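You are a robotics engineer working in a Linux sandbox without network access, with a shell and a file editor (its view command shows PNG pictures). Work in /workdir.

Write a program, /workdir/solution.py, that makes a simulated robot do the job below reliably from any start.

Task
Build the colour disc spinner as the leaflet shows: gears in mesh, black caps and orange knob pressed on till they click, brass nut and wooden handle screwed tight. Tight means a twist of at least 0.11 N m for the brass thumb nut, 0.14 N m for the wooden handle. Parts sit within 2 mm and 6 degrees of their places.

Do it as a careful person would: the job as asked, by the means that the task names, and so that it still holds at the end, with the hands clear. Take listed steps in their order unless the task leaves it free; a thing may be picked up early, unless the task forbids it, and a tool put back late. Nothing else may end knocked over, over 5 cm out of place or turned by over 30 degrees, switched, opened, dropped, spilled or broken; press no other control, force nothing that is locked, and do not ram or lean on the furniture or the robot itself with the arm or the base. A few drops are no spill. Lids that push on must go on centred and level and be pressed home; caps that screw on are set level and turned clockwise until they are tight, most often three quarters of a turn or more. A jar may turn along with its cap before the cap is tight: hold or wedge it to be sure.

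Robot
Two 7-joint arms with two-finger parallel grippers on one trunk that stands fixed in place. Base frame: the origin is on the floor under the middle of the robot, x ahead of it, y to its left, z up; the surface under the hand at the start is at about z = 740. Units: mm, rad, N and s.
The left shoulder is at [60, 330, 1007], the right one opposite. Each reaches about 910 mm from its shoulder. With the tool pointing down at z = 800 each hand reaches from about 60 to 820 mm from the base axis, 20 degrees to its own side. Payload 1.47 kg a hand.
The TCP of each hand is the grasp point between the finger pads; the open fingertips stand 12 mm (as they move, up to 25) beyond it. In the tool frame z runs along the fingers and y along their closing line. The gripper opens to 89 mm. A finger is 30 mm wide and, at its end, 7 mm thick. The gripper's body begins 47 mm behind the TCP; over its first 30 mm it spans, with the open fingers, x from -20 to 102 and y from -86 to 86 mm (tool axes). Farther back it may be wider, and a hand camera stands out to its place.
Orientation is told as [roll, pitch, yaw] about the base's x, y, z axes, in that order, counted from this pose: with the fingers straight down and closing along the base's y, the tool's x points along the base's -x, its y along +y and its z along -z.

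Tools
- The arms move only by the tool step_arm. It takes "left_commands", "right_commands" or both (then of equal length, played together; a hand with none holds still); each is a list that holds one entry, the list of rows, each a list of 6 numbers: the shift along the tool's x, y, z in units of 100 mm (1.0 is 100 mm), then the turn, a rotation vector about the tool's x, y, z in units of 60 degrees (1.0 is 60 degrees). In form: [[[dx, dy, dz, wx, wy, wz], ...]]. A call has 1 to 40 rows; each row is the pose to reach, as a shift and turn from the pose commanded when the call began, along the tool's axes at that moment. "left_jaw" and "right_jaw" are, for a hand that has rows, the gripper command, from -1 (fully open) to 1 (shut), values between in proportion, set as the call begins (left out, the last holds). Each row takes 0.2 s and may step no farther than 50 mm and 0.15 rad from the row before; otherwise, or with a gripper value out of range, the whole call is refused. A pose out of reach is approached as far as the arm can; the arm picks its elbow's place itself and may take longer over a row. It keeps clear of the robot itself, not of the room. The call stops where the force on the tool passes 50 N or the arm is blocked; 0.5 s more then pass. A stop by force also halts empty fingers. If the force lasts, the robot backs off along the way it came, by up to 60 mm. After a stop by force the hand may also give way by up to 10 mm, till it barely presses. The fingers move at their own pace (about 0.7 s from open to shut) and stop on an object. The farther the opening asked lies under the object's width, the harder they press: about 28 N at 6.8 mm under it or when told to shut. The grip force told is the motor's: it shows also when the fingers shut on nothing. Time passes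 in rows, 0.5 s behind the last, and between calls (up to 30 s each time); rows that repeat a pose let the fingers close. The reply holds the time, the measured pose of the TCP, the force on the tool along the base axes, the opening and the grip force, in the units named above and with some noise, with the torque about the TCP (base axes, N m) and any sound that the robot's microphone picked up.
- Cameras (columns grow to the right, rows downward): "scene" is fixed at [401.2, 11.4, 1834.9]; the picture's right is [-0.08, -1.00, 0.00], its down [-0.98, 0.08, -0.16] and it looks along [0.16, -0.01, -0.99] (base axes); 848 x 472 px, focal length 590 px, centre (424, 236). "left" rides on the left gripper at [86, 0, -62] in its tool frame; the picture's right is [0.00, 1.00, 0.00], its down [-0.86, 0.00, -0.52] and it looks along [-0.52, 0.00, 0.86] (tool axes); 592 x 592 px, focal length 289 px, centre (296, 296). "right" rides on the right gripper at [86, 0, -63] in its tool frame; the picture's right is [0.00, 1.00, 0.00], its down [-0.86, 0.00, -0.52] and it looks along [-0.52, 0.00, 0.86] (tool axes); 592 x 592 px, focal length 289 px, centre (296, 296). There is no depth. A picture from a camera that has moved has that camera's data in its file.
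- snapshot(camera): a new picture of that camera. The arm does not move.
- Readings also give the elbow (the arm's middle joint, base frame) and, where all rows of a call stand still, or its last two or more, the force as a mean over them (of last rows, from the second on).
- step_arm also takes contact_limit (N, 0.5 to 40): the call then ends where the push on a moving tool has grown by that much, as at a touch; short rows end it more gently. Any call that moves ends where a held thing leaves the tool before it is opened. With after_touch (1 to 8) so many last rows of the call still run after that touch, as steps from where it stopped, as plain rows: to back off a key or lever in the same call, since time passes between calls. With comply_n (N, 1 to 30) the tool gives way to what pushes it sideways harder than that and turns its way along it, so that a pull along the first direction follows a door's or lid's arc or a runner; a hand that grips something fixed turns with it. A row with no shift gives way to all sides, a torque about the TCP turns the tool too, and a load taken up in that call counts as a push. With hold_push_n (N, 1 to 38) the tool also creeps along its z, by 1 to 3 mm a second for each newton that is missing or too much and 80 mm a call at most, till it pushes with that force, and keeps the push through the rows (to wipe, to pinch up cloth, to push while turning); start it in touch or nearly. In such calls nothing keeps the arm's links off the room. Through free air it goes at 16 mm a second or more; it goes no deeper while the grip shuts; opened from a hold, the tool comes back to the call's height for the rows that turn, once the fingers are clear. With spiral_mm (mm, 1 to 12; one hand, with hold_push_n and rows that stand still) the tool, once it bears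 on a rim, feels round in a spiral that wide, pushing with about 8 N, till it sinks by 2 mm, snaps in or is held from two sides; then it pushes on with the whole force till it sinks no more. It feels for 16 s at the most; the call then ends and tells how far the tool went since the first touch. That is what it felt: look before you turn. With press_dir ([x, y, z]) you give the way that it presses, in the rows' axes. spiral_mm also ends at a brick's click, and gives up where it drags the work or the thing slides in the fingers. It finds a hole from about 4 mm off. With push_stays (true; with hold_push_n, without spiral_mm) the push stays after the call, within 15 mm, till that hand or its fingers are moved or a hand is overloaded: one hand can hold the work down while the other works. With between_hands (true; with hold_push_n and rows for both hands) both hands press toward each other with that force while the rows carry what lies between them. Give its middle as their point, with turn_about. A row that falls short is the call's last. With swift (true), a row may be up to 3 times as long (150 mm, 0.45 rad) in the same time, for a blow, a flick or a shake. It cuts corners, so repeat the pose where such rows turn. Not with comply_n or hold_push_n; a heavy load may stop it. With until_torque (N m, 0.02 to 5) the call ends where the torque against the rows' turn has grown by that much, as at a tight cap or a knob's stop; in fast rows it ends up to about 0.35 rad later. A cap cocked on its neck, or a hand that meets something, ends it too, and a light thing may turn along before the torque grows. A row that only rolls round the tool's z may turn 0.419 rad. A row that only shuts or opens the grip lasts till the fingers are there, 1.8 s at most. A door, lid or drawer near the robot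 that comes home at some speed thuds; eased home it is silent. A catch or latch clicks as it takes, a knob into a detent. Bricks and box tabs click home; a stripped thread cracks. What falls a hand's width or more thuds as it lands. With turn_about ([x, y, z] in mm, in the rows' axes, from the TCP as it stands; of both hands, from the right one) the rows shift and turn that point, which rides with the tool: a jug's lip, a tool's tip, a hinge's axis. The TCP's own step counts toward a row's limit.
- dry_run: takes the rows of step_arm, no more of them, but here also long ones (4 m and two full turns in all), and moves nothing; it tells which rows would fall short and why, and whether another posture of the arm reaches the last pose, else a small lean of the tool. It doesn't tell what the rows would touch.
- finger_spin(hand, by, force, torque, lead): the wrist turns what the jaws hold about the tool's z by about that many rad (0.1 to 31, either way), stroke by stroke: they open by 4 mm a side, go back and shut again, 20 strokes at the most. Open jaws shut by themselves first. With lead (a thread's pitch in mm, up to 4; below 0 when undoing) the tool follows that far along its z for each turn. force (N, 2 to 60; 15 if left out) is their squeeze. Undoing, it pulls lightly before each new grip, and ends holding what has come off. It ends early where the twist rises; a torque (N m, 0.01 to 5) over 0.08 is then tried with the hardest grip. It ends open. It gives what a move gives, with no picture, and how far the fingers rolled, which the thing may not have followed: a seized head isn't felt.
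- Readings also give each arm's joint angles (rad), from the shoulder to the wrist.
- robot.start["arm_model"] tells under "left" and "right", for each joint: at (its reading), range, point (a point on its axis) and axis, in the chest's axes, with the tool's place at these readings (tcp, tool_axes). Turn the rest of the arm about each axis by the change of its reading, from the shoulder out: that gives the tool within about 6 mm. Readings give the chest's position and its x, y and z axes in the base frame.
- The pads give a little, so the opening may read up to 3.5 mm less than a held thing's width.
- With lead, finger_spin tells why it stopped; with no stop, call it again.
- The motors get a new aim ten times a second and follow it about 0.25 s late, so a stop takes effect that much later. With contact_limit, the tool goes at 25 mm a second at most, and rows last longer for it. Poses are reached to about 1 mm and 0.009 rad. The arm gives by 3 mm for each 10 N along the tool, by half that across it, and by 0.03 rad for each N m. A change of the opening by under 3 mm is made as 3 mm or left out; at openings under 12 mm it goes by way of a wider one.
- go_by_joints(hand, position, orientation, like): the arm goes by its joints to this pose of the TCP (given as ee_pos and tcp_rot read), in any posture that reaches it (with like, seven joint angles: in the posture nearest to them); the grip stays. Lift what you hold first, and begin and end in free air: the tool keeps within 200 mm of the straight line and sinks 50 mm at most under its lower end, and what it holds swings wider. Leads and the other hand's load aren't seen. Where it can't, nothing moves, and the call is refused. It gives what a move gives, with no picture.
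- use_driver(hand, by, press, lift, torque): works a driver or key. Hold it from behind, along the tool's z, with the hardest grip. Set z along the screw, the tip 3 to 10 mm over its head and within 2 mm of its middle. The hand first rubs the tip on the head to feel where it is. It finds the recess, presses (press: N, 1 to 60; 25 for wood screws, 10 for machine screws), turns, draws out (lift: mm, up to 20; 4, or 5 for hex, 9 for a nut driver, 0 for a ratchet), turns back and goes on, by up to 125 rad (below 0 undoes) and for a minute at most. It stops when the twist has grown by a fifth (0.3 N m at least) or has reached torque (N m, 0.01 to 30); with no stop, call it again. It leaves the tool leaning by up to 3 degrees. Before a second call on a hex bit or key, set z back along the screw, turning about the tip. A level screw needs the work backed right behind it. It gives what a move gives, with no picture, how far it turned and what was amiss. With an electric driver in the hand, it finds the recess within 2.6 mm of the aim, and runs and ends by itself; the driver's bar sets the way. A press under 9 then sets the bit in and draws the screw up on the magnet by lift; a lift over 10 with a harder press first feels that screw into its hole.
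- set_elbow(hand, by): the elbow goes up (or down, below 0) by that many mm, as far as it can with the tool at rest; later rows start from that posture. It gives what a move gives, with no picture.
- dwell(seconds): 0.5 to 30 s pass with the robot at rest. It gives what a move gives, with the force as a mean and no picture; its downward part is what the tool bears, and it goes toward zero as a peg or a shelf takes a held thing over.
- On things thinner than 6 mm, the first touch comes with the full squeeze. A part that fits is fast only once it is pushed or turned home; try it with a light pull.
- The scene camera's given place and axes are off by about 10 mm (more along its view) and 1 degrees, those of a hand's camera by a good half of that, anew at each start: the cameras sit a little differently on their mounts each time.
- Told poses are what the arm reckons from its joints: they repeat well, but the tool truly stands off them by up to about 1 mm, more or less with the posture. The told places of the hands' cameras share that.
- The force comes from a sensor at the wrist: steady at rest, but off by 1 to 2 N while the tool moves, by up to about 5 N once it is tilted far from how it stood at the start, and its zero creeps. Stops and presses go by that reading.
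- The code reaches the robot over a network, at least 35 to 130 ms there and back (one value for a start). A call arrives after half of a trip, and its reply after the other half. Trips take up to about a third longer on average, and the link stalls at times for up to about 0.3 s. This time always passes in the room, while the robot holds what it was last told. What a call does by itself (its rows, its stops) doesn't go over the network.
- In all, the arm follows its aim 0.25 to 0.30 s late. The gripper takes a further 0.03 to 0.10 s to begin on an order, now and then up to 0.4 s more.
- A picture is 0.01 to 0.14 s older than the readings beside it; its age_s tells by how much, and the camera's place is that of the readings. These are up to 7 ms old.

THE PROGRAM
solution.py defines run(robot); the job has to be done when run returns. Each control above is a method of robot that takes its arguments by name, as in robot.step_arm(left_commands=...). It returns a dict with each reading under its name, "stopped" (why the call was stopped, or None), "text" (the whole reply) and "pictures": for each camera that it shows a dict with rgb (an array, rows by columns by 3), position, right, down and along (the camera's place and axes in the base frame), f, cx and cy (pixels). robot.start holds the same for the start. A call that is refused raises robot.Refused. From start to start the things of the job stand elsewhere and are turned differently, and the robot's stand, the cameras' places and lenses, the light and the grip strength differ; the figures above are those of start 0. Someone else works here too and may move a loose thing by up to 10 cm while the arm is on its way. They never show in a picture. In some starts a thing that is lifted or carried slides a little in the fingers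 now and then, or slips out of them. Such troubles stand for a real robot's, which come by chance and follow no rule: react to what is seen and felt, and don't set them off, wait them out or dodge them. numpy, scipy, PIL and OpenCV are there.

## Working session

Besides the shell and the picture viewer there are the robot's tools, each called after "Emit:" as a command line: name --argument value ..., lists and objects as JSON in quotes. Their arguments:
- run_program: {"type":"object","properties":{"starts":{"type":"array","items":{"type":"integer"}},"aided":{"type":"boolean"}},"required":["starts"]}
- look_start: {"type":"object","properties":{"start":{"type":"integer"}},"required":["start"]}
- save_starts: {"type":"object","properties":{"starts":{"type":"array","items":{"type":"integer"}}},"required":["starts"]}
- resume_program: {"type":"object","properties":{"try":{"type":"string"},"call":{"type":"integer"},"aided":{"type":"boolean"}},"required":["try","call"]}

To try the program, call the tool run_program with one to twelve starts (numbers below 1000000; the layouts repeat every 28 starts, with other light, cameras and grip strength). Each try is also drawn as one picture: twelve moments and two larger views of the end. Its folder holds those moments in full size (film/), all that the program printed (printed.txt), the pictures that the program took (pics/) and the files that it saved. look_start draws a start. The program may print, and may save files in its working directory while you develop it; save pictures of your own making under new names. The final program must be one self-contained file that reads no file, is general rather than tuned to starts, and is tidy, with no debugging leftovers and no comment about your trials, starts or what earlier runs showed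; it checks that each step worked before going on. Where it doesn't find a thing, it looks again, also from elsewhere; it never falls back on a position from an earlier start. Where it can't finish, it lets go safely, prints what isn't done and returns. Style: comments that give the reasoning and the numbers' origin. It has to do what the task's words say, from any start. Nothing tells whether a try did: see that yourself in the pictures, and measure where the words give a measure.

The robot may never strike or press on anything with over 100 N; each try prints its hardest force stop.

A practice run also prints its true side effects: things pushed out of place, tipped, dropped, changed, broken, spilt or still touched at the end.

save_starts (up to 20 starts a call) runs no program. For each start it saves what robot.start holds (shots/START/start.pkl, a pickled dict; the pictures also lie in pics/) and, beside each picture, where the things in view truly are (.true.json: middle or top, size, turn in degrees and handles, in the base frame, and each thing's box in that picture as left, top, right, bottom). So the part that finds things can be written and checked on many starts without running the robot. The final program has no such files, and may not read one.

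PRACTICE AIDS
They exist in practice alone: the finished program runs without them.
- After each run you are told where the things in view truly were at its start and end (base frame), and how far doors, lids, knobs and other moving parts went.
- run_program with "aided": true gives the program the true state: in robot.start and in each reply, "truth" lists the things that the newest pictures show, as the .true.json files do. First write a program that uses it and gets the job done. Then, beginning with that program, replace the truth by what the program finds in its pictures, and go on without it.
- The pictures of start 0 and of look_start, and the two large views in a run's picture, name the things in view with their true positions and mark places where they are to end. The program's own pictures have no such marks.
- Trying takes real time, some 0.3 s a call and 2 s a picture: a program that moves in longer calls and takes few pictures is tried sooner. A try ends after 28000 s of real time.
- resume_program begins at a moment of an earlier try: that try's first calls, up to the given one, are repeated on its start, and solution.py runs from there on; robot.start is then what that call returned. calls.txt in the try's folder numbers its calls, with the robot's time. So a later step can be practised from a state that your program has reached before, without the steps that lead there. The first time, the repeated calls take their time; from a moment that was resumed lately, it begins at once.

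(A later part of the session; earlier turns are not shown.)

```bash
cd /workdir; cat src/30_shapes.py; sed -n 1,175p src/40_find.py
```

```text
# ---------------------------------------------------------------------------------------------
# The kit's shapes, and fitting their edges to pictures
# ---------------------------------------------------------------------------------------------

def circle(r, z, x=0.0, spacing=1.6):
    """Points and tangents (rows of 6) along a level circle."""
    a = np.linspace(0, 2 * np.pi, int(np.clip(2 * np.pi * r / spacing, 20, 120)), endpoint=False)
    return np.c_[r * heading(a) + vec(x, 0, z), heading(a + np.pi / 2)]


def line(a, b, spacing=1.6):
    """Points and tangents along a straight edge, short of its corners."""
    a, b = np.array(a, float), np.array(b, float)
    count = max(1, int(norm(b - a) / spacing))
    t = (np.arange(count)[:, None] + 1) / (count + 1)
    return np.c_[a + (b - a) * t, np.tile(unit(b - a), (count, 1))]


def rectangle(x, y, z, spacing=1.6):
    corners = [(x, y, z), (-x, y, z), (-x, -y, z), (x, -y, z)]
    return np.vstack([line(corners[i - 1], corners[i], spacing) for i in range(4)])


def teeth(count, z, flank, phase=0.0):
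    """The outline of a gear's face. flank: (radius, half width) from a tooth's root to its tip;
    one tooth points along x (plus phase)."""
    root, half = flank[0]
    one = [line((r0, s * w0, z), (r1, s * w1, z), 1.3)
           for (r0, w0), (r1, w1) in zip(flank, flank[1:]) for s in (1, -1)]
    a = np.pi / count
    one.append(np.r_[np.hypot(root, half) * heading(a) + z * UP, heading(a + np.pi / 2)][None])
    one = np.vstack(one).reshape(-1, 2, 3)
    return np.vstack([(one @ turn(UP * (phase + 2 * a * k)).T).reshape(-1, 6)
                      for k in range(count)])


class Shape:
    """A rigid part in its own frame: z up as it sits in the spinner, the origin in the middle of
    its underside. drums give outlines that depend on the line of sight; blocks only hide; a
    rounded rim shows only where it is the outline, on the side away from the eye; the underside's
    edges show only from below."""

    def __init__(self, drums, creases, blocks=(), rim=np.zeros((0, 6)), underside=()):
        self.drums, self.creases, self.solids = drums, np.vstack(creases), [*drums, *blocks]
        self.rim, self.underside = rim, underside
        ends = [circle(d.r, z, d.x) for d in self.solids if isinstance(d, Drum)
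                for z in (d.z0, d.z1)]
        self.hull = np.vstack([self.creases, *ends])[:, :3]

    def edges(self, pose, view, others=()):
        """The edge points and tangents, in the room, that this view shows. others: (shape, pose)
        of things that may stand in front."""
        eye = pose.local(view.camera.p)
        far_side = (self.rim[:, :2] * (eye[:2] - self.rim[:, :2])).sum(1) < 0
        rows = [self.creases, self.rim[far_side], *(self.underside if eye[2] < 0 else ())]
        for d in self.drums:
            away = np.hypot(eye[0] - d.x, eye[1])
            if away > d.r:
                for s in (1, -1):
                    a = np.arctan2(eye[1], eye[0] - d.x) + s * np.arccos(d.r / away)
                    foot = d.r * heading(a) + vec(d.x, 0, 0)
                    rows.append(line(foot + d.z0 * UP, foot + d.z1 * UP,
                                     1.6 * norm(eye) / max(away, 0.2 * norm(eye))))
        rows = np.vstack(rows)
        rows = rows[~self.hides(eye, rows[:, :3])]
        points, tangents = pose @ rows[:, :3], rows[:, 3:] @ pose.R.T
        ok = view.sees(points)
        for shape, place in others:
            ok &= ~shape.hides(place.local(view.camera.p), place.local(points))
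        return points[ok], tangents[ok]

    def hides(self, eye, points):
        return np.any([solid.hides(eye, points) for solid in self.solids], 0)

    def distance(self, points):
        return np.min([solid.distance(points) for solid in self.solids], 0)


class Group:
    """Several shapes that are fitted as one. members: (shape, pose within the group)."""

    def __init__(self, members):
        self.members = members

    def edges(self, pose, view, others=()):
        placed = [(shape, pose @ place) for shape, place in self.members]
        edges = [shape.edges(place, view, [*placed[:i], *placed[i + 1:], *others])
                 for i, (shape, place) in enumerate(placed)]
        return tuple(np.vstack(rows) for rows in zip(*edges))


class Fit:
    """A fitted pose. score is the share of the shape's edges that the pictures bear out, weakest
    that share on its worst side: the corner of a board can pass for half of a part, no more."""

    def __init__(self, pose, spokes=np.zeros((0, 3)), quality=np.zeros(0)):
        self.pose, self.score = pose, quality.sum() / (len(quality) + 10)
        sides = unit(flat(spokes)) @ heading(np.arange(8) * np.pi / 4).T > 0.6
        self.weakest = ((quality @ sides + 5 * self.score) / (sides.sum(0) + 5)).min()


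def fit(shape, pose, views, spread, reaches=(3, 2, 1.5, 1), others=(), frame=np.eye(3),
        pivot=vec(0, 0, 0)):
    """Moves a shape till its edges lie on those in the pictures (robust Gauss-Newton).
    spread: how far the pose may be off, as 3 shifts and 3 turns about the shape's point pivot,
    along the axes of frame."""
    slack = 0.5 if len(views) > 1 else 0.1            # pixels by which a whole picture may be off
    stiffness = 1 / np.r_[spread, np.full(2 * len(views), slack)] ** 2
    x = np.zeros(len(stiffness))
    for reach in (*reaches, None):
        rows, offsets, strengths, spokes = [], [], [], []
        for i, view in enumerate(views):
            points, tangents = shape.edges(pose, view, others)
            if len(points) < 5:
                continue
            pixels, normals, slope = view.across(points, tangents)
            own = slice(6 + 2 * i, 8 + 2 * i)
            offset, strength = view.find_edges(pixels + x[own], normals, reach or 1.5)
            J = np.zeros((len(points), len(x)))
            J[:, :6] = np.c_[slope @ frame, np.cross(points - pose @ pivot, slope) @ frame]
            J[:, own] = normals
            rows.append(J)
            offsets.append(offset)
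            strengths.append(strength)
            spokes.append(points - pose @ pivot)
        if not rows:
            return Fit(pose)
        J, offset = np.vstack(rows), np.concatenate(offsets)
        clear = clearness(np.concatenate(strengths))
        if reach is None:
            return Fit(pose, np.vstack(spokes), clear * np.exp(-(offset / 0.9) ** 2))
        d = np.zeros(len(x))
        for scale in (reach, reach / 2, reach / 3):
            # Neighbouring points err alike, so each counts as if it were good to a pixel only.
            w = clear / (1 + ((offset - J @ d) / scale) ** 2) ** 2
            d = np.linalg.solve(J.T @ (J * w[:, None]) + np.diag(stiffness),
                                J.T @ (w * offset) - stiffness * x)
        x += d
        pose = pose.turned(frame @ d[3:6], pose @ pivot).shifted(frame @ d[:3])


CELLS = grid((11, 11, 0), 1)[:, :2]


def paint(shape, pose, shifts, views, colours, others=()):
    """For each shift of a shape: how well these colours fill its outline, and end there."""
    low, high = shape.hull.min(0), shape.hull.max(0)
    middle, cell = pose @ ((low + high) / 2), (high - low).max() / 15
    total, count = np.zeros(len(shifts)), 0.1
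    for view in views:
        eye = view.camera.p
        points = middle + cell * CELLS @ np.linalg.svd([middle - eye])[2][1:]
        inside = shape.hides(pose.local(eye), pose.local(2 * points - eye))
        close = cv2.dilate(np.uint8(inside).reshape(23, 23), np.ones((5, 5), np.uint8)).ravel() > 0
        points, inside = points[close], inside[close]
        seen = view.sample(view.project(points), view.open_pixels) > 0.5
        ahead = points + unit(eye - points) * 6 * cell    # things beside the part don't hide it
        for other, place in others:
            seen &= ~other.hides(place.local(eye), place.local(ahead))
        if (seen & inside).any() and (seen & ~inside).any():
            points, inside, weight = points[seen], inside[seen], seen.mean()
            shares = np.where(inside, 1 / inside.sum(), -1 / (~inside).sum())
            total += weight * (view.tint(colours).take(view.indices(points, shifts)) @ shares)
            count += weight
    return total / count


def search(shape, starts, shifts, views, keep=3, others=(), colours=None):
    """Tries each start pose at each shift against the pictures' edge maps and, if given, the
    colours. Gives the keep best poses (one for each start at most), for fit to go on from."""
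    found = []
    for pose in starts:
        score, count = np.zeros(len(shifts)), 10
        for view in views:
            points, tangents = shape.edges(pose, view, others)
            stride = len(points) // 90 + 1
            if len(points) >= 5:
                score += view.edge_support(points[::stride], tangents[::stride], shifts)
                count += len(points[::stride])
        score /= count
        if colours:
            score += paint(shape, pose, shifts, views, colours, others)
        found.append((score.max(), pose.shifted(shifts[score.argmax()])))
    return [pose for _, pose in sorted(found, key=lambda f: -f[0])[:keep]]


# ---------------------------------------------------------------------------------------------
# Finding things
# ---------------------------------------------------------------------------------------------

class Plan:
    """The pictures redrawn from straight above, on the level plane at height z."""

    def __init__(self, views, middle, spans, step):
        x, y = (np.arange(-s, s + step, step) for s in spans)
        self.points = middle + np.stack(np.meshgrid(x, y, 0), -1)[:, :, 0]
        self.step, self.layers, self.edges = step, [], np.zeros((len(y), len(x), 8), np.float32)
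        self.cover = np.full((len(y), len(x)), 0.2, np.float32)
        for view in views:
            pixels = np.float32(view.project(self.points))
            seen = view.sample(pixels, view.open_pixels)
            if seen.any():
                left, top, width, height = cv2.boundingRect(np.uint8(seen > 0))
                window = np.s_[top:top + height, left:left + width]
                pixels, seen = pixels[window].copy(), seen[window].copy()
                self.layers.append((view, window, pixels, seen))
                self.cover[window] += seen
                inner = cv2.erode(seen, None)[..., None]
                self.edges[window] += edge_maps(view.sample(pixels)) * inner
        self.edges /= self.cover[..., None]
        # The grey floor looks like the tray or the leaflet, so leave out what doesn't lie between
        # the table's wood and the blue cloth.
        top = cv2.erode(np.uint8(self.tint([WOOD, BLUE]) > 0.4), np.ones((5, 5), np.uint8))
        self.on_table = np.zeros_like(top)
        if top.any():
            cv2.fillConvexPoly(self.on_table, cv2.convexHull(cv2.findNonZero(top)), 1)

    def tint(self, colours):
        total = np.zeros_like(self.cover)
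        for view, window, pixels, seen in self.layers:
            total[window] += view.sample(pixels, view.tint(colours)) * seen
        return total / self.cover

    def spots(self, kind, count):
        """The likeliest places and yaws for a kind: its colour fills the footprint and ends
        there, and edges run along the footprint's rim."""
        tint = self.tint(kind.colours) * self.on_table
        a, b, corner = kind.footprint
        reach = int((np.hypot(a, b) + 8) / self.step) + 2
        cells = grid((reach, reach, 0), 1).reshape(2 * reach + 1, -1, 3) * self.step
        turns = 1 if a == corner else int(np.pi * np.hypot(a, b) / (2.5 * self.step))
        best, yaws = np.full(tint.shape, -np.inf), np.zeros(tint.shape)
        core = Box(vec(corner - a, corner - b, -1e3), vec(a - corner, b - corner, 1e3))
        for yaw in np.arange(turns) * np.pi / turns:
            d = core.distance(cells @ turn(UP * yaw)) - corner
            inside, outside, rim = d < -1, (d > 2) & (d < 10), np.abs(d + 0.01) < self.step / 2
            score = cv2.filter2D(tint, -1, inside / inside.sum() - outside / outside.sum())
            channel = np.rint(np.arctan2(*np.gradient(d)) * 8 / np.pi) % 8
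            for k in range(8):
                share = (rim & (channel == k)) / rim.sum()
                if share.sum() > 0.04:
                    score += cv2.filter2D(self.edges[..., k], -1, share)
            best, yaws = np.maximum(best, score), np.where(score > best, yaw, yaws)
        peaks = best == ndimage.maximum_filter(best, int(2 * b / self.step) | 1)
        peaks &= self.on_table > 0
        order = np.argsort(-best[peaks])[:count]
        return list(zip(self.points[peaks][order], yaws[peaks][order]))


class Thing:
    """Something on the table or on the base, where it was last seen."""

    def __init__(self, kind, pose, score=1.0, propped=False):
        self.kind, self.pose, self.score, self.propped = kind, pose, score, propped
        self.mounted, self.tries = False, 0           # tries: to take it, since it was last held

    @property
    def middle(self):
        return self.pose @ self.kind.middle

    def distance(self, points):
        return self.kind.shape.distance(self.pose.local(points))

    def outside(self, spot):
        """How far a spot lies outside the thing as seen from above; below 0 inside it."""
        if self.kind.grip_width or self.kind is LEAFLET:
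            foot = at_height(spot, (self.pose @ self.kind.shape.hull)[:, 2].min())
            return self.distance(foot + np.arange(0, 40, 1.5)[:, None] * UP).min()
        return (np.abs(self.pose.local(spot)[:2]) - self.kind.footprint[:2]).max()


def near(things, spot, reach=330):
    return [t for t in things if t.distance(spot) < reach]


def in_front(things, centre, reach=150):
    """(shape, pose) of the things near enough to a place to hide a part there."""
    return [(t.kind.shape, t.pose) for t in near(things, centre, reach)]


def find_flat(kind, plan, views, others, before):
    """Finds a large thing that stands flat on the table, or None. It is first sought among the
    things that were found before, as new pictures may show less of it."""
    def free(spot):
        return all(t.distance(at_height(spot, TABLE + 5)) > 20 for t in others)

    for old in before:
        if old.kind is kind and free(old.pose.p):
            thing = settle(kind, old.pose, views, 10)
            if thing.score > 0.75 * old.score:        # one that has moved keeps half of its edges
                return thing
    for spot, yaw in plan.spots(kind, 6):
        if free(spot) and (kind is not LEAFLET or abs(np.sin(yaw)) > 0.7):  # it faces the robot
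            turns = np.arange(0, 360, 90 if kind is BOARD else 180)   # the outline leaves them open
            poses = [Pose(at_height(spot, TABLE), turn(UP * (yaw + a * DEG))) for a in turns]
            return max((settle(kind, p @ LEAFLET_FACE if kind is LEAFLET else p, views, 10)
                        for p in poses), key=lambda t: t.score)
    return None


def settle(kind, pose, views, reach, others=()):
    """Fits a thing that can only slide and turn on the table, up to reach mm off this pose."""
    starts = [pose.turned(UP * a) for a in np.arange(-reach, reach + 1, 2.5) / 200]
    pose = search(kind.shape, starts, grid((reach, reach, 0), 1.5), views, 1, others)[0]
    result = fit(kind.shape, pose, views, [3, 3, 0.01, 1e-4, 1e-4, 0.05], others=others)
    return Thing(kind, result.pose, result.score)


def tilted_poses(kind, tilt, along=None):
    """Axes with this tilt, so closely spaced that one of them is within about 2 mm of any other.
    along: the heading of the part's axis, either way, if that is known."""
    count = max(1, round(2 * np.pi * np.sin(tilt) * kind.size / 4))
    return [turn(heading(azimuth + np.pi / 2) * tilt) @ turn(UP * spin)
            for azimuth in np.arange(count) * 2 * np.pi / count for spin in kind.spins
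            if along is None or count == 1 or abs(wrap(azimuth - along, np.pi)) < 20 * DEG]


def refine(kind, pose, views, others, propped):
    """Fits a loose part that is within about 3 mm of this pose. On a flat top it can only slide,
    turn and roll."""
    roll = 0.15 if pose.tilt > 1 else 0.015
    spread = [3, 3, 3, 0.15, 0.15, 0.15] if propped else [3, 3, 0.4, roll, 0.015, 0.15]
    zoom = 280 / min(norm(v.camera.p - pose.p) for v in views)      # pixels a mm
    result = fit(kind.shape, pose, views, spread, (3 * zoom, 2 * zoom, 2, 1.5, 1), others,
                 turn(UP * bearing(pose.axis)), kind.middle)
    edges = (result.score + result.weakest) / 2
    fill = paint(kind.shape, result.pose, np.zeros((1, 3)), views, kind.colours, others)[0]
    share = 0.2 if kind is HANDLE else 0.5            # the handle has nearly the table's colour
    return Thing(kind, result.pose, edges + share * (fill - edges) - 0.03 * propped, propped)


def crank_streak(pose, views, others):
    """How much of the crank pin shows, for the red gear at this pose. The steel mirrors the red,
    so it is only a streak on the even face: rows of points across it differ from their ends, by
    0.15 or more in the logarithm. Only rows that have that face behind them count."""
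    sideways, total, count = np.linspace(-1, 1, 9)[:, None], 0.0, 5.0
    for view in views:
        eye, axis = pose.local(view.camera.p), vec(CRANK, 0, 0) + np.arange(7.5, 24)[:, None] * UP
        points = (axis[:, None] + 4.6 * sideways * unit(np.cross(UP, axis[0] - eye))).reshape(-1, 3)
        behind = norm(flat(eye + (points - eye) * (8 - eye[2]) / (points[:, 2:] - eye[2])))
        ok = (behind > 13) & (behind < 40.5) & ~RED.shape.drums[0].hides(eye, points, -1.5)
        ok &= view.sees(pose @ points)
        for shape, place in others:
            ok &= ~shape.hides(place.local(view.camera.p), place.local(pose @ points))
        rows = np.log(view.sample(view.project(pose @ points)) + 20).reshape(len(axis), 9, 3)
        rows = rows[ok.reshape(-1, 9).all(1)]
        even = (rows[:, :1] * (1 - sideways) + rows[:, -1:] * (1 + sideways)) / 2
        streak = norm(rows - even)[:, 2:-2].max(1) - norm(rows[:, 0] - rows[:, -1]) / 2
        total, count = total + np.clip(streak / 0.4, 0, 1).sum(), count + len(rows)
    return total / count


def find_crank(pose, views, others):
    """Of the 30 turns of the red gear that fit its teeth, the one that also fits its crank pin.
    None if the pin isn't to be seen."""
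    poses = [pose.turned(pose.axis * k * RED.period) for k in range(30)]
    streaks = [crank_streak(p, views, others) for p in poses]
    likely = [(streak + fit(CRANK_PIN, p, views, np.ones(6), (), others=others).score, k)
              for k, (p, streak) in enumerate(zip(poses, streaks)) if streak > 0.25]
```

```bash
cd /workdir; sed -n 175,215p src/40_find.py; cat dev/data.py; cat dev/debug.py; sed -n 1,40p src/60_grasp.py
```

```text
              for k, (p, streak) in enumerate(zip(poses, streaks)) if streak > 0.25]
    return poses[max(likely)[1]] if likely else None


def untwin(kind, pose, views, others):
    """Of the turns of a gear that fit its teeth, the one that also fits the rest of it. Where the
    pictures don't tell, it stays as it is."""
    if kind is RED:
        return find_crank(pose, views, others) or pose
    pitch, count = TWINS.get(kind, (0, 1))
    poses = [pose.turned(pose.axis * k * pitch) for k in range(count)]
    scores = [fit(kind.shape, p, views, np.ones(6), (), others=others).score for p in poses]
    return poses[np.argmax(scores)] if max(scores) > scores[0] + 0.005 else pose


def tumbled_poses(kind, spot, views, others):
    """The likeliest poses for a part near a spot that may lean any way and at any height. Of 150
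    axes all round, one is within 11 degrees of its own; around the best, finer ones are tried."""
    def best(middle, axes, spins, reach, keep):
        starts = [Pose(middle - R @ kind.middle, R) for axis in axes for spin in spins
                  for R in [turn(swing(UP, axis)) @ turn(UP * spin)]]
        return search(kind.shape, starts, grid([reach] * 3, reach / 4), views, keep, others,
                      kind.colours)

    reach, fine = max(0.6 * kind.size, 12), sphere(2000)
    return [pose for rough in best(spot, sphere(150), [0], reach, 4)
            for pose in best(rough @ kind.middle, fine[fine @ rough.axis > np.cos(11 * DEG)],
                             kind.spins, reach / 4, 1)]


def locate(kind, spot, views, things, along=None, tumbled=False):
    """The best pose of a loose part near a spot, of all the ways in which it can lie there.
    tumbled: it may also have fallen among other things. So much freedom lets chance edges fit
    better, which is taken off the score."""
    views = sorted((v for v in views if v.sees(spot[None], -5)[0]),
                   key=lambda v: norm(v.camera.p - spot))[:4]
    if not views:
        return Thing(kind, Pose(spot), 0.0)
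    others = in_front(things, spot, kind.size + 30)

    def judged(pose, propped, doubt=0.0, floor=None):
import sys,os,pickle,glob,json,time
os.environ['OPENBLAS_NUM_THREADS']='1'
sys.path.insert(0,'/workdir/dev')
from full import *
np.set_printoptions(precision=2,suppress=True,linewidth=200)
def rundir(k): return glob.glob(f'/workdir/runs/00[678]_start{k}')[0]
def load(f): return pickle.load(open(f,'rb'))
def mk(p,mount,gains=1.0): 
    v=View(p,Pose(p['p'],p['R']),p['gap'],mount,gains); v.raw=p['rgb']; v.hand=p['hand']; v.truth=p.get('truth'); return v
_M='/workdir/tmp/mounts.pkl'
MOUNTS=load(_M) if os.path.exists(_M) else {}
def survey_pics(k,h): return [load(f'{rundir(k)}/s_{h}_{i}.pkl') for i in range(6)]
def survey(k):
    out=[]
    for h in('left','right'):
        ps=survey_pics(k,h)[1:];g=white_balance(ps);out+=[mk(p,MOUNTS[k,h],g) for p in ps]
    return out
def truth0(k): return json.load(open(f'/workdir/shots/{k}/pics/000_scene.true.json'))['things']
def montage(ims,cols,out='/workdir/tmp/s.png'):
    h=max(m.shape[0] for m in ims);w=max(m.shape[1] for m in ims)
    W=np.zeros(((len(ims)+cols-1)//cols*h,cols*w,3),'u1')
    for i,m in enumerate(ims): W[i//cols*h:i//cols*h+m.shape[0],i%cols*w:i%cols*w+m.shape[1]]=m
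    cv2.imwrite(out,W[:,:,::-1])
def crop(v,p,half,size,text=None,pts=None,gamma=1):
    u=v.project(np.array(p,float)); s=size/(2*half)
    A=np.array([[-s,0,size/2+s*u[0]],[0,-s,size/2+s*u[1]]])
    m=cv2.warpAffine(np.asarray(v.raw,'u1'),A,(size,size),flags=cv2.INTER_CUBIC)
    if gamma!=1: m=(255*(m/255.)**gamma).astype('u1')
    if pts is not None:
        for P,col in pts:
            for q in v.project(P)@A[:,:2].T+A[:,2]: cv2.circle(m,(int(round(q[0]*4)),int(round(q[1]*4))),3,col,-1,cv2.LINE_AA,2)
    if text: cv2.putText(m,text,(1,10),0,.38,(0,255,255),1)
    return m
def campose(j): return Pose(j['position'],Rotation.from_matrix(np.array([j['right'],j['down'],j['along']]).T).as_matrix())
def _nom(h):
    ps=survey_pics(0,h); M=[Pose(p['p'],p['R']).inverse()@campose(p) for p in ps]
    return Pose(np.mean([m.p for m in M],0),Rotation.from_matrix([m.R for m in M]).mean().as_matrix())
NOM={h:_nom(h) for h in('left','right')}
def frompng(f,mount,gap):
    j=json.load(open(f[:-4]+'.json'));h='left' if 'left' in f else 'right';j['rgb']=cv2.imread(f)[:,:,::-1].copy()
    v=View(j,campose(j)@NOM[h].inverse(),gap,mount);v.raw=j['rgb'];v.hand=h;return v
def lastrun(k=None): return sorted(glob.glob('/workdir/runs/*_start'+('*' if k is None else str(k))))[-1]
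KINDS={'white':WHITE,'grey':GREY,'cap':CAP,'knob':KNOB,'nut':NUT,'handle':HANDLE,'yellow':YELLOW,'red':RED,'green':GREEN,'rainbow':DISC,'base':BASE}
def kindof(name):
    if 'board' in name: return None
    for k,K in KINDS.items():
        if k in name.split(): return K
def truths(k):
    """truth per thing, last seen in survey"""
    return truth0(k)
TRUTH=load('/workdir/tmp/truths.pkl')
def tr(k,name): return [t for t in TRUTH[k] if name in t['name']]
def kindof(name):
    if 'board' in name: return BOARD
    if 'tray' in name: return TRAY
    if 'shirt' in name: return SHIRT
    if 'leaflet' in name: return LEAFLET
    for k,K in KINDS.items():
        if k in name.split(): return K
def tks(k,K): return [t for t in TRUTH[k] if kindof(t['name']) is K]
def pmap(f,ks):
    from multiprocessing import Pool
    cv2.setNumThreads(1)
    with Pool(2) as p:
        for s in p.imap(f,ks): 
            if s: print(s,flush=True)
ALLK={K.name:K for K in(*KINDS.values(),BOARD,TRAY,SHIRT,LEAFLET)}
def furn(k): return [Thing(ALLK[n],Pose(p,R)) for n,p,R in load(f'/workdir/tmp/furn{k}.pkl')]
def err(k,t):
    q=min(tks(k,t.kind),key=lambda q:norm(t.middle-q['centre']))
    tl=t.pose.tilt/DEG;e=tl-q['tilt']
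    if t.kind in(WHITE,GREY): e=min(tl,180-tl)-min(q['tilt'],180-q['tilt'])
    return norm(t.middle-q['centre']),e,q
def things(f): return [Thing(ALLK[n],Pose(p,R)) for n,p,R in load(f)]
def overlay(t,V,half,size,n=3,text=''):
    c=t.middle;vs=sorted([v for v in V if v.sees(c[None],-5)[0]],key=lambda v:norm(v.camera.p-c))[:n]
    return [crop(v,c,half,size,text,[(t.kind.shape.edges(t.pose,v)[0],(255,0,255))]) for v in (vs*n)[:n]]
class FakeLink:
    readings={f'{h}_{k}':v for h,s in(('left',1),('right',-1)) for k,v in dict(ee_pos=[330,450*s,1000],tcp_rot=[0,0,2.6*s],finger_gap=88.8).items()}
    readings.update({'left_joint angles':[0]*7,'right_joint angles':[0]*7})
FL,FR=Hand(FakeLink,'left'),Hand(FakeLink,'right')
def vload(run,n):
    d=load(f'/workdir/runs/{run}/v{n:03d}.pkl'); d['rgb']=cv2.imdecode(d['png'],1); return d
def vw(run,n,mount=None):
    d=vload(run,n); v=View(d,Pose(d['p'],d['R']),d['gap'],mount or Pose(*d['mount']),d['gains']); v.raw=d['rgb']; v.d=d; v.truth=d['truth']; v.hand=d['hand']; v.ctx=d['ctx']
    v.things=[]
    for n_,p,R,m,pr in d['things']:
        t=Thing(ALLK[n_],Pose(p,R),1,pr); t.mounted=m; v.things.append(t)
    v.held=d['held'] and (ALLK[d['held'][0]],Pose(*d['held'][1:]))
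    return v
def nviews(run): return len(glob.glob(f'/workdir/runs/{run}/v*.pkl'))
def runs(prefix): return sorted((os.path.basename(r) for r in glob.glob(f'/workdir/runs/{prefix}_start*')),key=lambda r:(r[:3],int(r.split('start')[1])))
def full(v,ts=None):
    m=v.raw.copy()
    for sh,P in ts if ts is not None else [(t.kind.shape,t.pose) for t in v.things]+([(v.held[0].shape,v.tool@v.held[1])] if v.held else []):
        if (v.camera.local(P.p))[2]<20: continue
        for q in v.project(sh.edges(P,v)[0]): cv2.circle(m,(int(round(q[0])),int(round(q[1]))),0,(255,0,255),-1)
    return m


# ======== DEV ONLY ========
import pickle, time as _time, traceback
np.set_printoptions(precision=2, suppress=True, linewidth=200)
_D = dict(n=0, calls=0, job=None, log=open('log.txt', 'w'), ctx='')
def _log(*a):
    j = _D['job']; print(f"[{j.link.readings['time'] if j else 0:6.1f} #{_D['calls']}]", *a, file=_D['log'], flush=True)
_call = Link.call
def call(self, name, **a):
    _D['calls'] += 1
    r = _call(self, name, **a)
    h = a.get('hand') or a.get('camera') or ('left' if 'left_commands' in a else 'right')
    if name == 'snapshot':
        _D['truth'] = r.get('truth'); return r
    s = r.get('stopped') or ''
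    notes = [l[:160] for l in r['text'].split('\n') if not l.startswith(('left_', 'right_', 'chest', 'time')) and 'joints allow' not in l and 'stops so far' not in l and l != s and not l.startswith('stopped')]
    opts = {k: v for k, v in a.items() if 'commands' not in k and 'jaw' not in k and k != 'hand'}
    _log('     ', name[:4], h[0], len(a[h + '_commands'][0]) if name == 'step_arm' else '', opts or '', np.array(r[h + '_ee_pos']), np.round(np.array(r[h + '_tcp_rot']) / DEG, 1), 'gap', r[h + '_finger_gap'], 'F', np.array(r[h + '_contact_force']), 'q', np.round(r[h + '_joint angles'], 1), 'E', np.round(r[h + '_elbow'][1:]), 'TOUCH' if 'changed by as much' in s else s[:200], notes or '')
    return r
Link.call = call
def _dump(things): return [(t.kind.name, t.pose.p, t.pose.R, t.mounted, t.propped) for t in things]
_shoot = Hand.shoot
def shoot(self):
    pic, pose, gap = _shoot(self); j = _D['job']; n = _D['n']; _D['n'] += 1
    d = {k: pic[k] for k in ('f', 'cx', 'cy')}
    d.update(png=cv2.imencode('.png', pic['rgb'])[1], p=pose.p, R=pose.R, gap=gap, hand=self.name, truth=_D.get('truth'), mount=(self.mount.p, self.mount.R), gains=self.gains, ctx=_D['ctx'], things=_dump(j.things), held=self.part and (self.part.kind.name, self.hold.grip.p, self.hold.grip.R), call=_D['calls'])
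    pickle.dump(d, open(f'v{n:03d}.pkl', 'wb')); _log('      view', n, _D['ctx'])
    return pic, pose, gap
Hand.shoot = shoot
def _true(t):
    key = {'short white spacer': 'white', 'tall grey spacer': 'grey', 'black cap': 'cap', 'orange knob': 'knob', 'brass nut': 'nut', 'wooden handle': 'handle', 'base': 'spinner base'}.get(t.kind.name, t.kind.name)
    ts = [q for q in _D.get('truth') or [] if key in q['name']]
    if not ts: return ''
    q = min(ts, key=lambda q: norm(t.middle - q['centre']))
    return f"| true d={t.middle - q['centre']} tilt {q['tilt']} yaw {q['yaw']} foot {q['foot_top_z'][0]}"
def _desc(t): return f"{t.kind.name} {t.middle} tilt {t.pose.tilt / DEG:.0f} az {bearing(t.pose.axis) / DEG:.0f} yaw {t.pose.yaw / DEG:.1f} s={t.score:.2f}{' propped' * t.propped}"
def _wrap(cls, name, before=None, after=None):
    f = getattr(cls, name)
    def g(self, *a, **k):
        old = _D['ctx']; _D['ctx'] = name if name not in ('advance', 'attempt') else old
        if before: _log(name, before(self, *a, **k))
        t = _time.process_time()
        try: r = f(self, *a, **k)
        except Trouble as e:
            _log('  !!', name, e); raise
        finally: _D['ctx'] = old
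        if after: _log('  ->', name, after(self, r, *a, **k), f'cpu {_time.process_time() - t:.1f}')
        return r
    setattr(cls, name, g)
_wrap(Job, 'attempt', lambda s, n, a: '=========== ' + n)
_wrap(Bench, 'survey', lambda s, *a: '', lambda s, r, *a: ''.join('\n        ' + _desc(t) for t in s.things) + ''.join(f'\n        mount {h.name} {h.mount.p - MOUNT.p} {turn_vector(h.mount.R @ MOUNT.R.T) / DEG}' for h in s.hands))
_wrap(Bench, 'inspect', lambda s, h, p: _desc(p), lambda s, r, h, p: _desc(p) + _true(p))
_wrap(Job, 'take_base', lambda s: '')
_wrap(Job, 'carry_base', lambda s: '', lambda s, r: _desc(s.base) + _true(s.base))
_wrap(Job, 'take', lambda s, h, p, T, o, g: f"{h.name} {T.p} off-vertical {angle_between(T.axis, -UP) / DEG:.0f} grip {o.grip.p} slant {o.grip.axis} lean {o.lean and round(o.lean / DEG)} cost {o.cost:.1f} gap {g}")
_wrap(Job, 'stage', lambda s, h, **k: k)
_wrap(Job, 'make_room', lambda s, p: _desc(p))
_wrap(Job, 'push_away', lambda s, h, t, p: _desc(t))
_wrap(Job, 'aim_at', lambda s, h, x, y: f'yaw {y / DEG:.0f} grip {h.hold.grip.p} {h.hold.grip.axis[:2] / DEG} {h.hold.grip.yaw / DEG:.1f} pin {s.pin(x)}', lambda s, r, h, x, y: f'grip {h.hold.grip.p} {h.hold.grip.axis[:2] / DEG} {h.hold.grip.yaw / DEG:.1f} pin {s.pin(x)} base yaw {s.base.pose.yaw / DEG:.2f}' + _true(Thing(h.part.kind, h.pose @ h.hold.grip)))
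_wrap(Job, 'slide_on', lambda s, h, x, y, z, n: f'to {z:.1f}', lambda s, r, h, x, y, z, n: f'underside {(h.pose @ h.hold.grip).p} above {(h.pose @ h.hold.grip).p[2] - z:.1f}')
_wrap(Job, 'refit_mounted', None, lambda s, r, p, v, o, hs: f'{p.kind.name} d={r.pose.p - p.pose.p} yaw {p.pose.yaw / DEG:.1f}->{r.pose.yaw / DEG:.1f} s={r.score:.2f} ' + _true(p))
_wrap(Job, 'confirm', lambda s, x, z: f'fast {s.placed[2]}')
_wrap(Job, 'take_off', lambda s, h, p, x, z: _desc(p))
_fit = fit
def fit(shape, pose, views, *a, **k):
    r = _fit(shape, pose, views, *a, **k)
    if isinstance(shape, Group): _log('      basefit', r.pose.p, f'{r.pose.yaw / DEG:.2f} s={r.score:.2f}')
    elif _D['ctx'] == 'aim_at' and 'pivot' in k: _log('      gripfit', (views[0].tool.inverse() @ r.pose).p, (views[0].tool.inverse() @ r.pose).axis[:2] / DEG, f's={r.score:.2f}')
    elif _D['ctx'] == 'take': _log('      hoverfit', r.pose.p - pose.p, f's={r.score:.2f} weakest {r.weakest:.2f}')
    return r
_init = Job.__init__
def init(self, robot): _init(self, robot); _D['job'] = self
Job.__init__ = init
_run = run
def run(robot):
    try: _run(robot)
    except Exception:
        _log(traceback.format_exc()); raise
    _log('end')


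# ---------------------------------------------------------------------------------------------
# Choosing how to take a part
# ---------------------------------------------------------------------------------------------

LEANS = -70 * DEG, 35 * DEG      # beyond these, the gripper's body or the camera nears the table


class Hold:
    """How a part sits between the pads, and what can be done with it so.
    grip: the part's pose in the tool frame. lean: the hand's lean to set it down at; None if it
    can go straight onto the base. cost: 10 for each time it is still to be set down, and less
    than that for a poor hold."""

    def __init__(self, grip, width, lean, cost):
        self.grip, self.width, self.lean, self.cost = grip, width, lean, cost
        self.tries = 0

    def give_up(self):
        """The part is to be set down on the table, upright unless it was to be turned anyway."""
        if self.lean is None:
            slant = np.arctan2(self.grip.axis[0], -self.grip.axis[2])
            self.lean = np.clip(-slant, *LEANS)


def set_down(kind, grip, width, slant):
    """The lean at which to set down a part whose top points slant away from the tool's back,
    toward the camera, and the cost of that. None if no lean will do."""
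    topples = np.arctan2(kind.footprint[1], kind.height / 2)    # the tilt at which it falls over
    lying = kind.tilts[1] * DEG if len(kind.tilts) > 1 else np.nan
    share = 0.6 if kind.deck else 0.4    # let go within this share of that, it settles on its face
    for tilt, times in ((0, 1), (lying, 2), (-lying, 2), (np.pi, 3)):
        lean = np.clip(wrap(tilt - slant), *LEANS)
        askew, up = abs(wrap(tilt - slant - lean)), attitude(0, lean)[2]
        if (askew < share * (np.pi / 2 - topples if times == 2 else topples)
                and (fingertips(width) @ up).min() > (grip @ kind.shape.hull @ up).min() + 1):
            return lean, 10 * times + 8 * askew
    return None
```

```bash
cd /workdir; sed -n 40,160p src/60_grasp.py; sed -n 150,204p src/70_bench.py; ls tmp/*.py | head -80
```

```text
def fingertips(gap):
    return np.array([(x, s * (gap / 2 + y), pad_end(gap) + 0.8)
                     for x in (-16, 0, 16) for y in (0, 7.5) for s in (1, -1)])


def on_pad(points, width):
    """How far points lie within the pad's outline, whose corners are cut off."""
    x, depth = np.abs(points[..., 0]), pad_end(width) - points[..., 2]
    return np.minimum(np.minimum(15 - x, depth), (depth + 12 - x) / np.sqrt(2))


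PAD_PLACES = [(x, depth) for x in (0, -4, 4, -8, 8, -11, 11, -13.5, 13.5)
              for depth in (0.5, 1.5, 2.5, 3.5, 5, 6.5, 8, 10, 12)]


@cache
def side_holds(kind, section, degrees):
    """Holds on a round section of a part, with its axis at this slant in the plane of the pads."""
    (width, low, high), slant, holds = section, degrees * DEG, []
    R, length = turn(-Y * slant) @ DOWN, min(high - low, 24)
    for middle in np.unique(np.linspace(low + length / 2, high - length / 2, 3)):
        for x, depth in PAD_PLACES:
            grip = Pose(vec(x, 0, pad_end(width) - depth) - R[:, 2] * middle, R)
            within = on_pad(grip @ (np.arange(low + 0.5, high)[:, None] * UP), width)
            contact = np.clip(within / 4, 0, 1).sum()       # mm of line; its outer 4 mm count less
            if contact < 3 or within.max() < 2.4:
                continue
            cost = 20 / min(contact, 20) + abs(x) / 10 + 2 * (middle < kind.height / 3)
            # A part that is screwed on has to lie on the tool's axis.
            if (degrees == 0 and middle - depth - 0.8 > kind.grip_from + 1.5
                    and abs(x) <= (0 if kind in (HANDLE, NUT) else 8)):
                holds.append(Hold(grip, width, None, cost + abs(x) / 4 - middle / 30))
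            elif way := set_down(kind, grip, width, slant):
                holds.append(Hold(grip, width, way[0], cost + way[1]))
    return holds


def end_holds(kind, lean):
    """Holds on a lying part's two ends."""
    R, holds = turn(-X * np.pi / 2), []
    for x, depth in PAD_PLACES:
        middle = vec(x, 0, pad_end(kind.height) - depth)
        within, up = on_pad(middle, kind.height), attitude(0, lean)[2]
        foot = middle @ up - kind.grip_width / 2
        if within > 1 and (fingertips(kind.height) @ up).min() > foot + 1:
            grip = Pose(middle - R @ kind.middle, R)
            holds.append(Hold(grip, kind.height, lean, 22 + 6 / min(within, 6)))
    return holds


def ways_to_take(part):
    """(tool pose, hold) for all the ways in which the hand could come at a part from above."""
    kind, poses = part.kind, [part.pose]
    if kind in (WHITE, GREY):                               # either end may go first
        poses.append(part.pose.turned(np.pi * part.pose.R[:, 0], part.middle))
    for pose in poses:
        standing = abs(pose.axis[2]) > 0.9
        level = unit(np.cross(pose.axis, X if standing else UP))
        for spin in range(0, 360, 15) if standing else [*range(-30, 31, 15), *range(150, 211, 15)]:
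            closing = turn(pose.axis * spin * DEG) @ level
            frame = Pose(pose.p, np.c_[np.cross(closing, pose.axis), closing, pose.axis])
            for degrees in range(-175, 181, 5):
                R = frame.R @ DOWN @ turn(Y * degrees * DEG)
                if R[2, 2] < -np.cos(56 * DEG):
                    yield from ((Pose(frame.p - R @ h.grip.p, R), h) for section in kind.sections
                                for h in side_holds(kind, section, degrees))
    if not kind.period and abs(part.pose.axis[2]) < 0.75:
        for pose in (part.pose, part.pose.turned(np.pi * part.pose.R[:, 0], part.middle)):
            down = unit(pose.axis[2] * pose.axis - UP)
            for lean in np.arange(-45, 31, 15) * DEG:
                R = np.c_[np.cross(pose.axis, down), pose.axis, down] @ turn(Y * -lean)
                yield from ((Pose(pose.p - R @ h.grip.p, R), h) for h in end_holds(kind, lean))


def retreat(pose):
    """The way up that runs between the pads."""
    closing = pose.R[:, 1]
    return unit(UP - closing * closing[2])


def repeats(pose, failed):
    """How many of the failed tool poses lie within 40 mm and 22 degrees of this one."""
    return sum(norm(p.p - pose.p) < 40 and np.trace(p.R.T @ pose.R) > 2.85 for p in failed)


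def choose_grasp(hand, part, things, failed=()):
    """The best (tool pose, hold, opening) to take a part with, or None. failed: tool poses that
    did not work."""
    ways = list(ways_to_take(part))
    close, around = near(things, part.middle, 70), near(things, part.middle)
    if not ways:
        return None
    tips = np.array([pose @ fingertips(hold.width + 6) for pose, hold in ways])
    free = np.min([tips[..., 2] - TABLE] + [t.distance(tips) for t in close], (0, 2)) > 0.6
    ranked = []
    for pose, hold in (way for way, ok in zip(ways, free) if ok):
        cost = hold.cost + 4 * angle_between(pose.axis, -UP) ** 2 + 6 * abs(pose.R[2, 1])
        cost += 8 * repeats(pose, failed)
        ranked.append((cost, pose, hold))
    best, least = None, np.inf
    for cost, pose, hold in sorted(ranked, key=lambda r: r[0]):
        if cost > least:
            break
        back = retreat(pose)
        if not (hand.reaches(pose) and hand.reaches(pose.shifted(45 * back))
                and clearance(pose, hand_cloud(hold.width + 2), around, 1) > 0.6):
            continue
        for gap in (min(hold.width + extra, WIDE) for extra in (14, 10, 6)):
            # Heights are well known, so the fingers may come near what is below them.
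            room = clearance(pose, hand_cloud(gap), around, 1)
            if room > 0.6:
                room = min(clearance(pose.shifted(d * back), hand_cloud(gap), around, 5)
                           for d in (4.5, 15, 30, 45))
            total = cost + 0.4 * (5 - room) ** 2 + max(hand.strain(pose)[1] - 120 * DEG, 0)
            if room > 1.2 and total < least:
                best, least = (pose, hold, gap), total
    return best

    def look_at(self, hand, spot, size, yaw):
        """A close picture of something that reaches size mm from a spot, with the hand's yaw as
        near to this one as the arm and the things around allow."""
        around, cloud = near(self.things, spot), hand_cloud(round(WIDE))
        # Some 45 mm beyond the open fingertips, a small part is in full view and 155 mm away.
        offset = vec(14, 0, -58) * max(1, 0.8 + size / 70)
        options = [(abs(aside) + abs(lean) + 60 * scale, aside, lean, scale)
                   for aside in range(-165, 181, 15) for lean in (0, -15, -30, 15)
                   for scale in (1, 1.35, 1.8)]
        for _, aside, lean, scale in sorted(options):
            R = attitude(yaw + aside * DEG, lean * DEG)
            pose = Pose(spot + R @ offset * scale, R)
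            if hand.reaches(pose) and clearance(pose, cloud, around, 15) >= 15:
                with suppress(NoWay):
                    self.fly(hand, pose, WIDE)
                    return hand.look()
                self.park(hand)
        raise NoWay(f"the {hand.name} hand can't get a close look at {spot.round()}")

    def refute(self, part, why):
        self.things.remove(part)
        self.refuted.append(part)
        self.stale = True
        raise Trouble(why)

    def inspect(self, hand, part):
        """Looks at a loose part from two sides, and from both ends if it lies, as only one of them
        may have a hole. If it isn't there, it is forgotten."""
        kind, spot = part.kind, part.middle
        if abs(part.pose.axis[2]) < 0.7:
            yaws = bearing(part.pose.axis) + vec(0, np.pi)
        else:
            yaws = hand.azimuth(spot) + vec(125, 235) * DEG
        now = swing_and_yaw(hand.aim.R)[1]
        try:
            views = [self.look_at(hand, spot, kind.size, yaw)
                     for yaw in sorted(yaws, key=lambda yaw: abs(wrap(yaw - now)))]
        except NoWay as trouble:
            return self.refute(part, trouble)
        others = self.besides(part)
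        for thing in near(others, spot, 45):          # a grasp may have only a few mm to spare
            if thing.kind in (BOARD, TRAY):
                thing.pose = settle(thing.kind, thing.pose, views, 2.5).pose
        alike = (CAP, GREY, WHITE)
        seen = max((locate(k, spot, views, others) for k in (alike if kind in alike else [kind])),
                   key=lambda t: t.score)
        if seen.score < 0.4 or part.propped or self.base.outside(spot) < kind.size:
            seen = max(seen, locate(kind, spot, views, others, tumbled=True), key=lambda t: t.score)
        # Close up, a bare place scores about 0.2, the handle on the table's wood 0.32 or more and
        # other parts 0.4 or more. A round of the spinner can pass for a third of a wheel.
        if seen.kind is not kind or seen.score < (0.35 if kind.deck else 0.28):
            return self.refute(part, f"it isn't at {spot.round()}")
        part.pose = untwin(kind, seen.pose, views, in_front(others, spot))
        part.score, part.propped = seen.score, seen.propped
tmp/a.py
tmp/b.py
tmp/ba.py
tmp/ba2.py
tmp/c.py
tmp/cal.py
tmp/cams.py
tmp/crop.py
tmp/crops.py
tmp/d.py
tmp/dims.py
tmp/dims2.py
tmp/e.py
tmp/exp.py
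tmp/f.py
tmp/fing.py
tmp/fing2.py
tmp/fing3.py
tmp/g.py
tmp/grip.py
tmp/grip2.py
tmp/h.py
tmp/k30.py
tmp/kin.py
tmp/kin2.py
tmp/mem.py
tmp/rnd.py
tmp/sc.py
tmp/slips.py
tmp/sv.py
tmp/t1.py
tmp/t2.py
tmp/t3.py
tmp/tab.py
tmp/tb.py
tmp/tri.py
```

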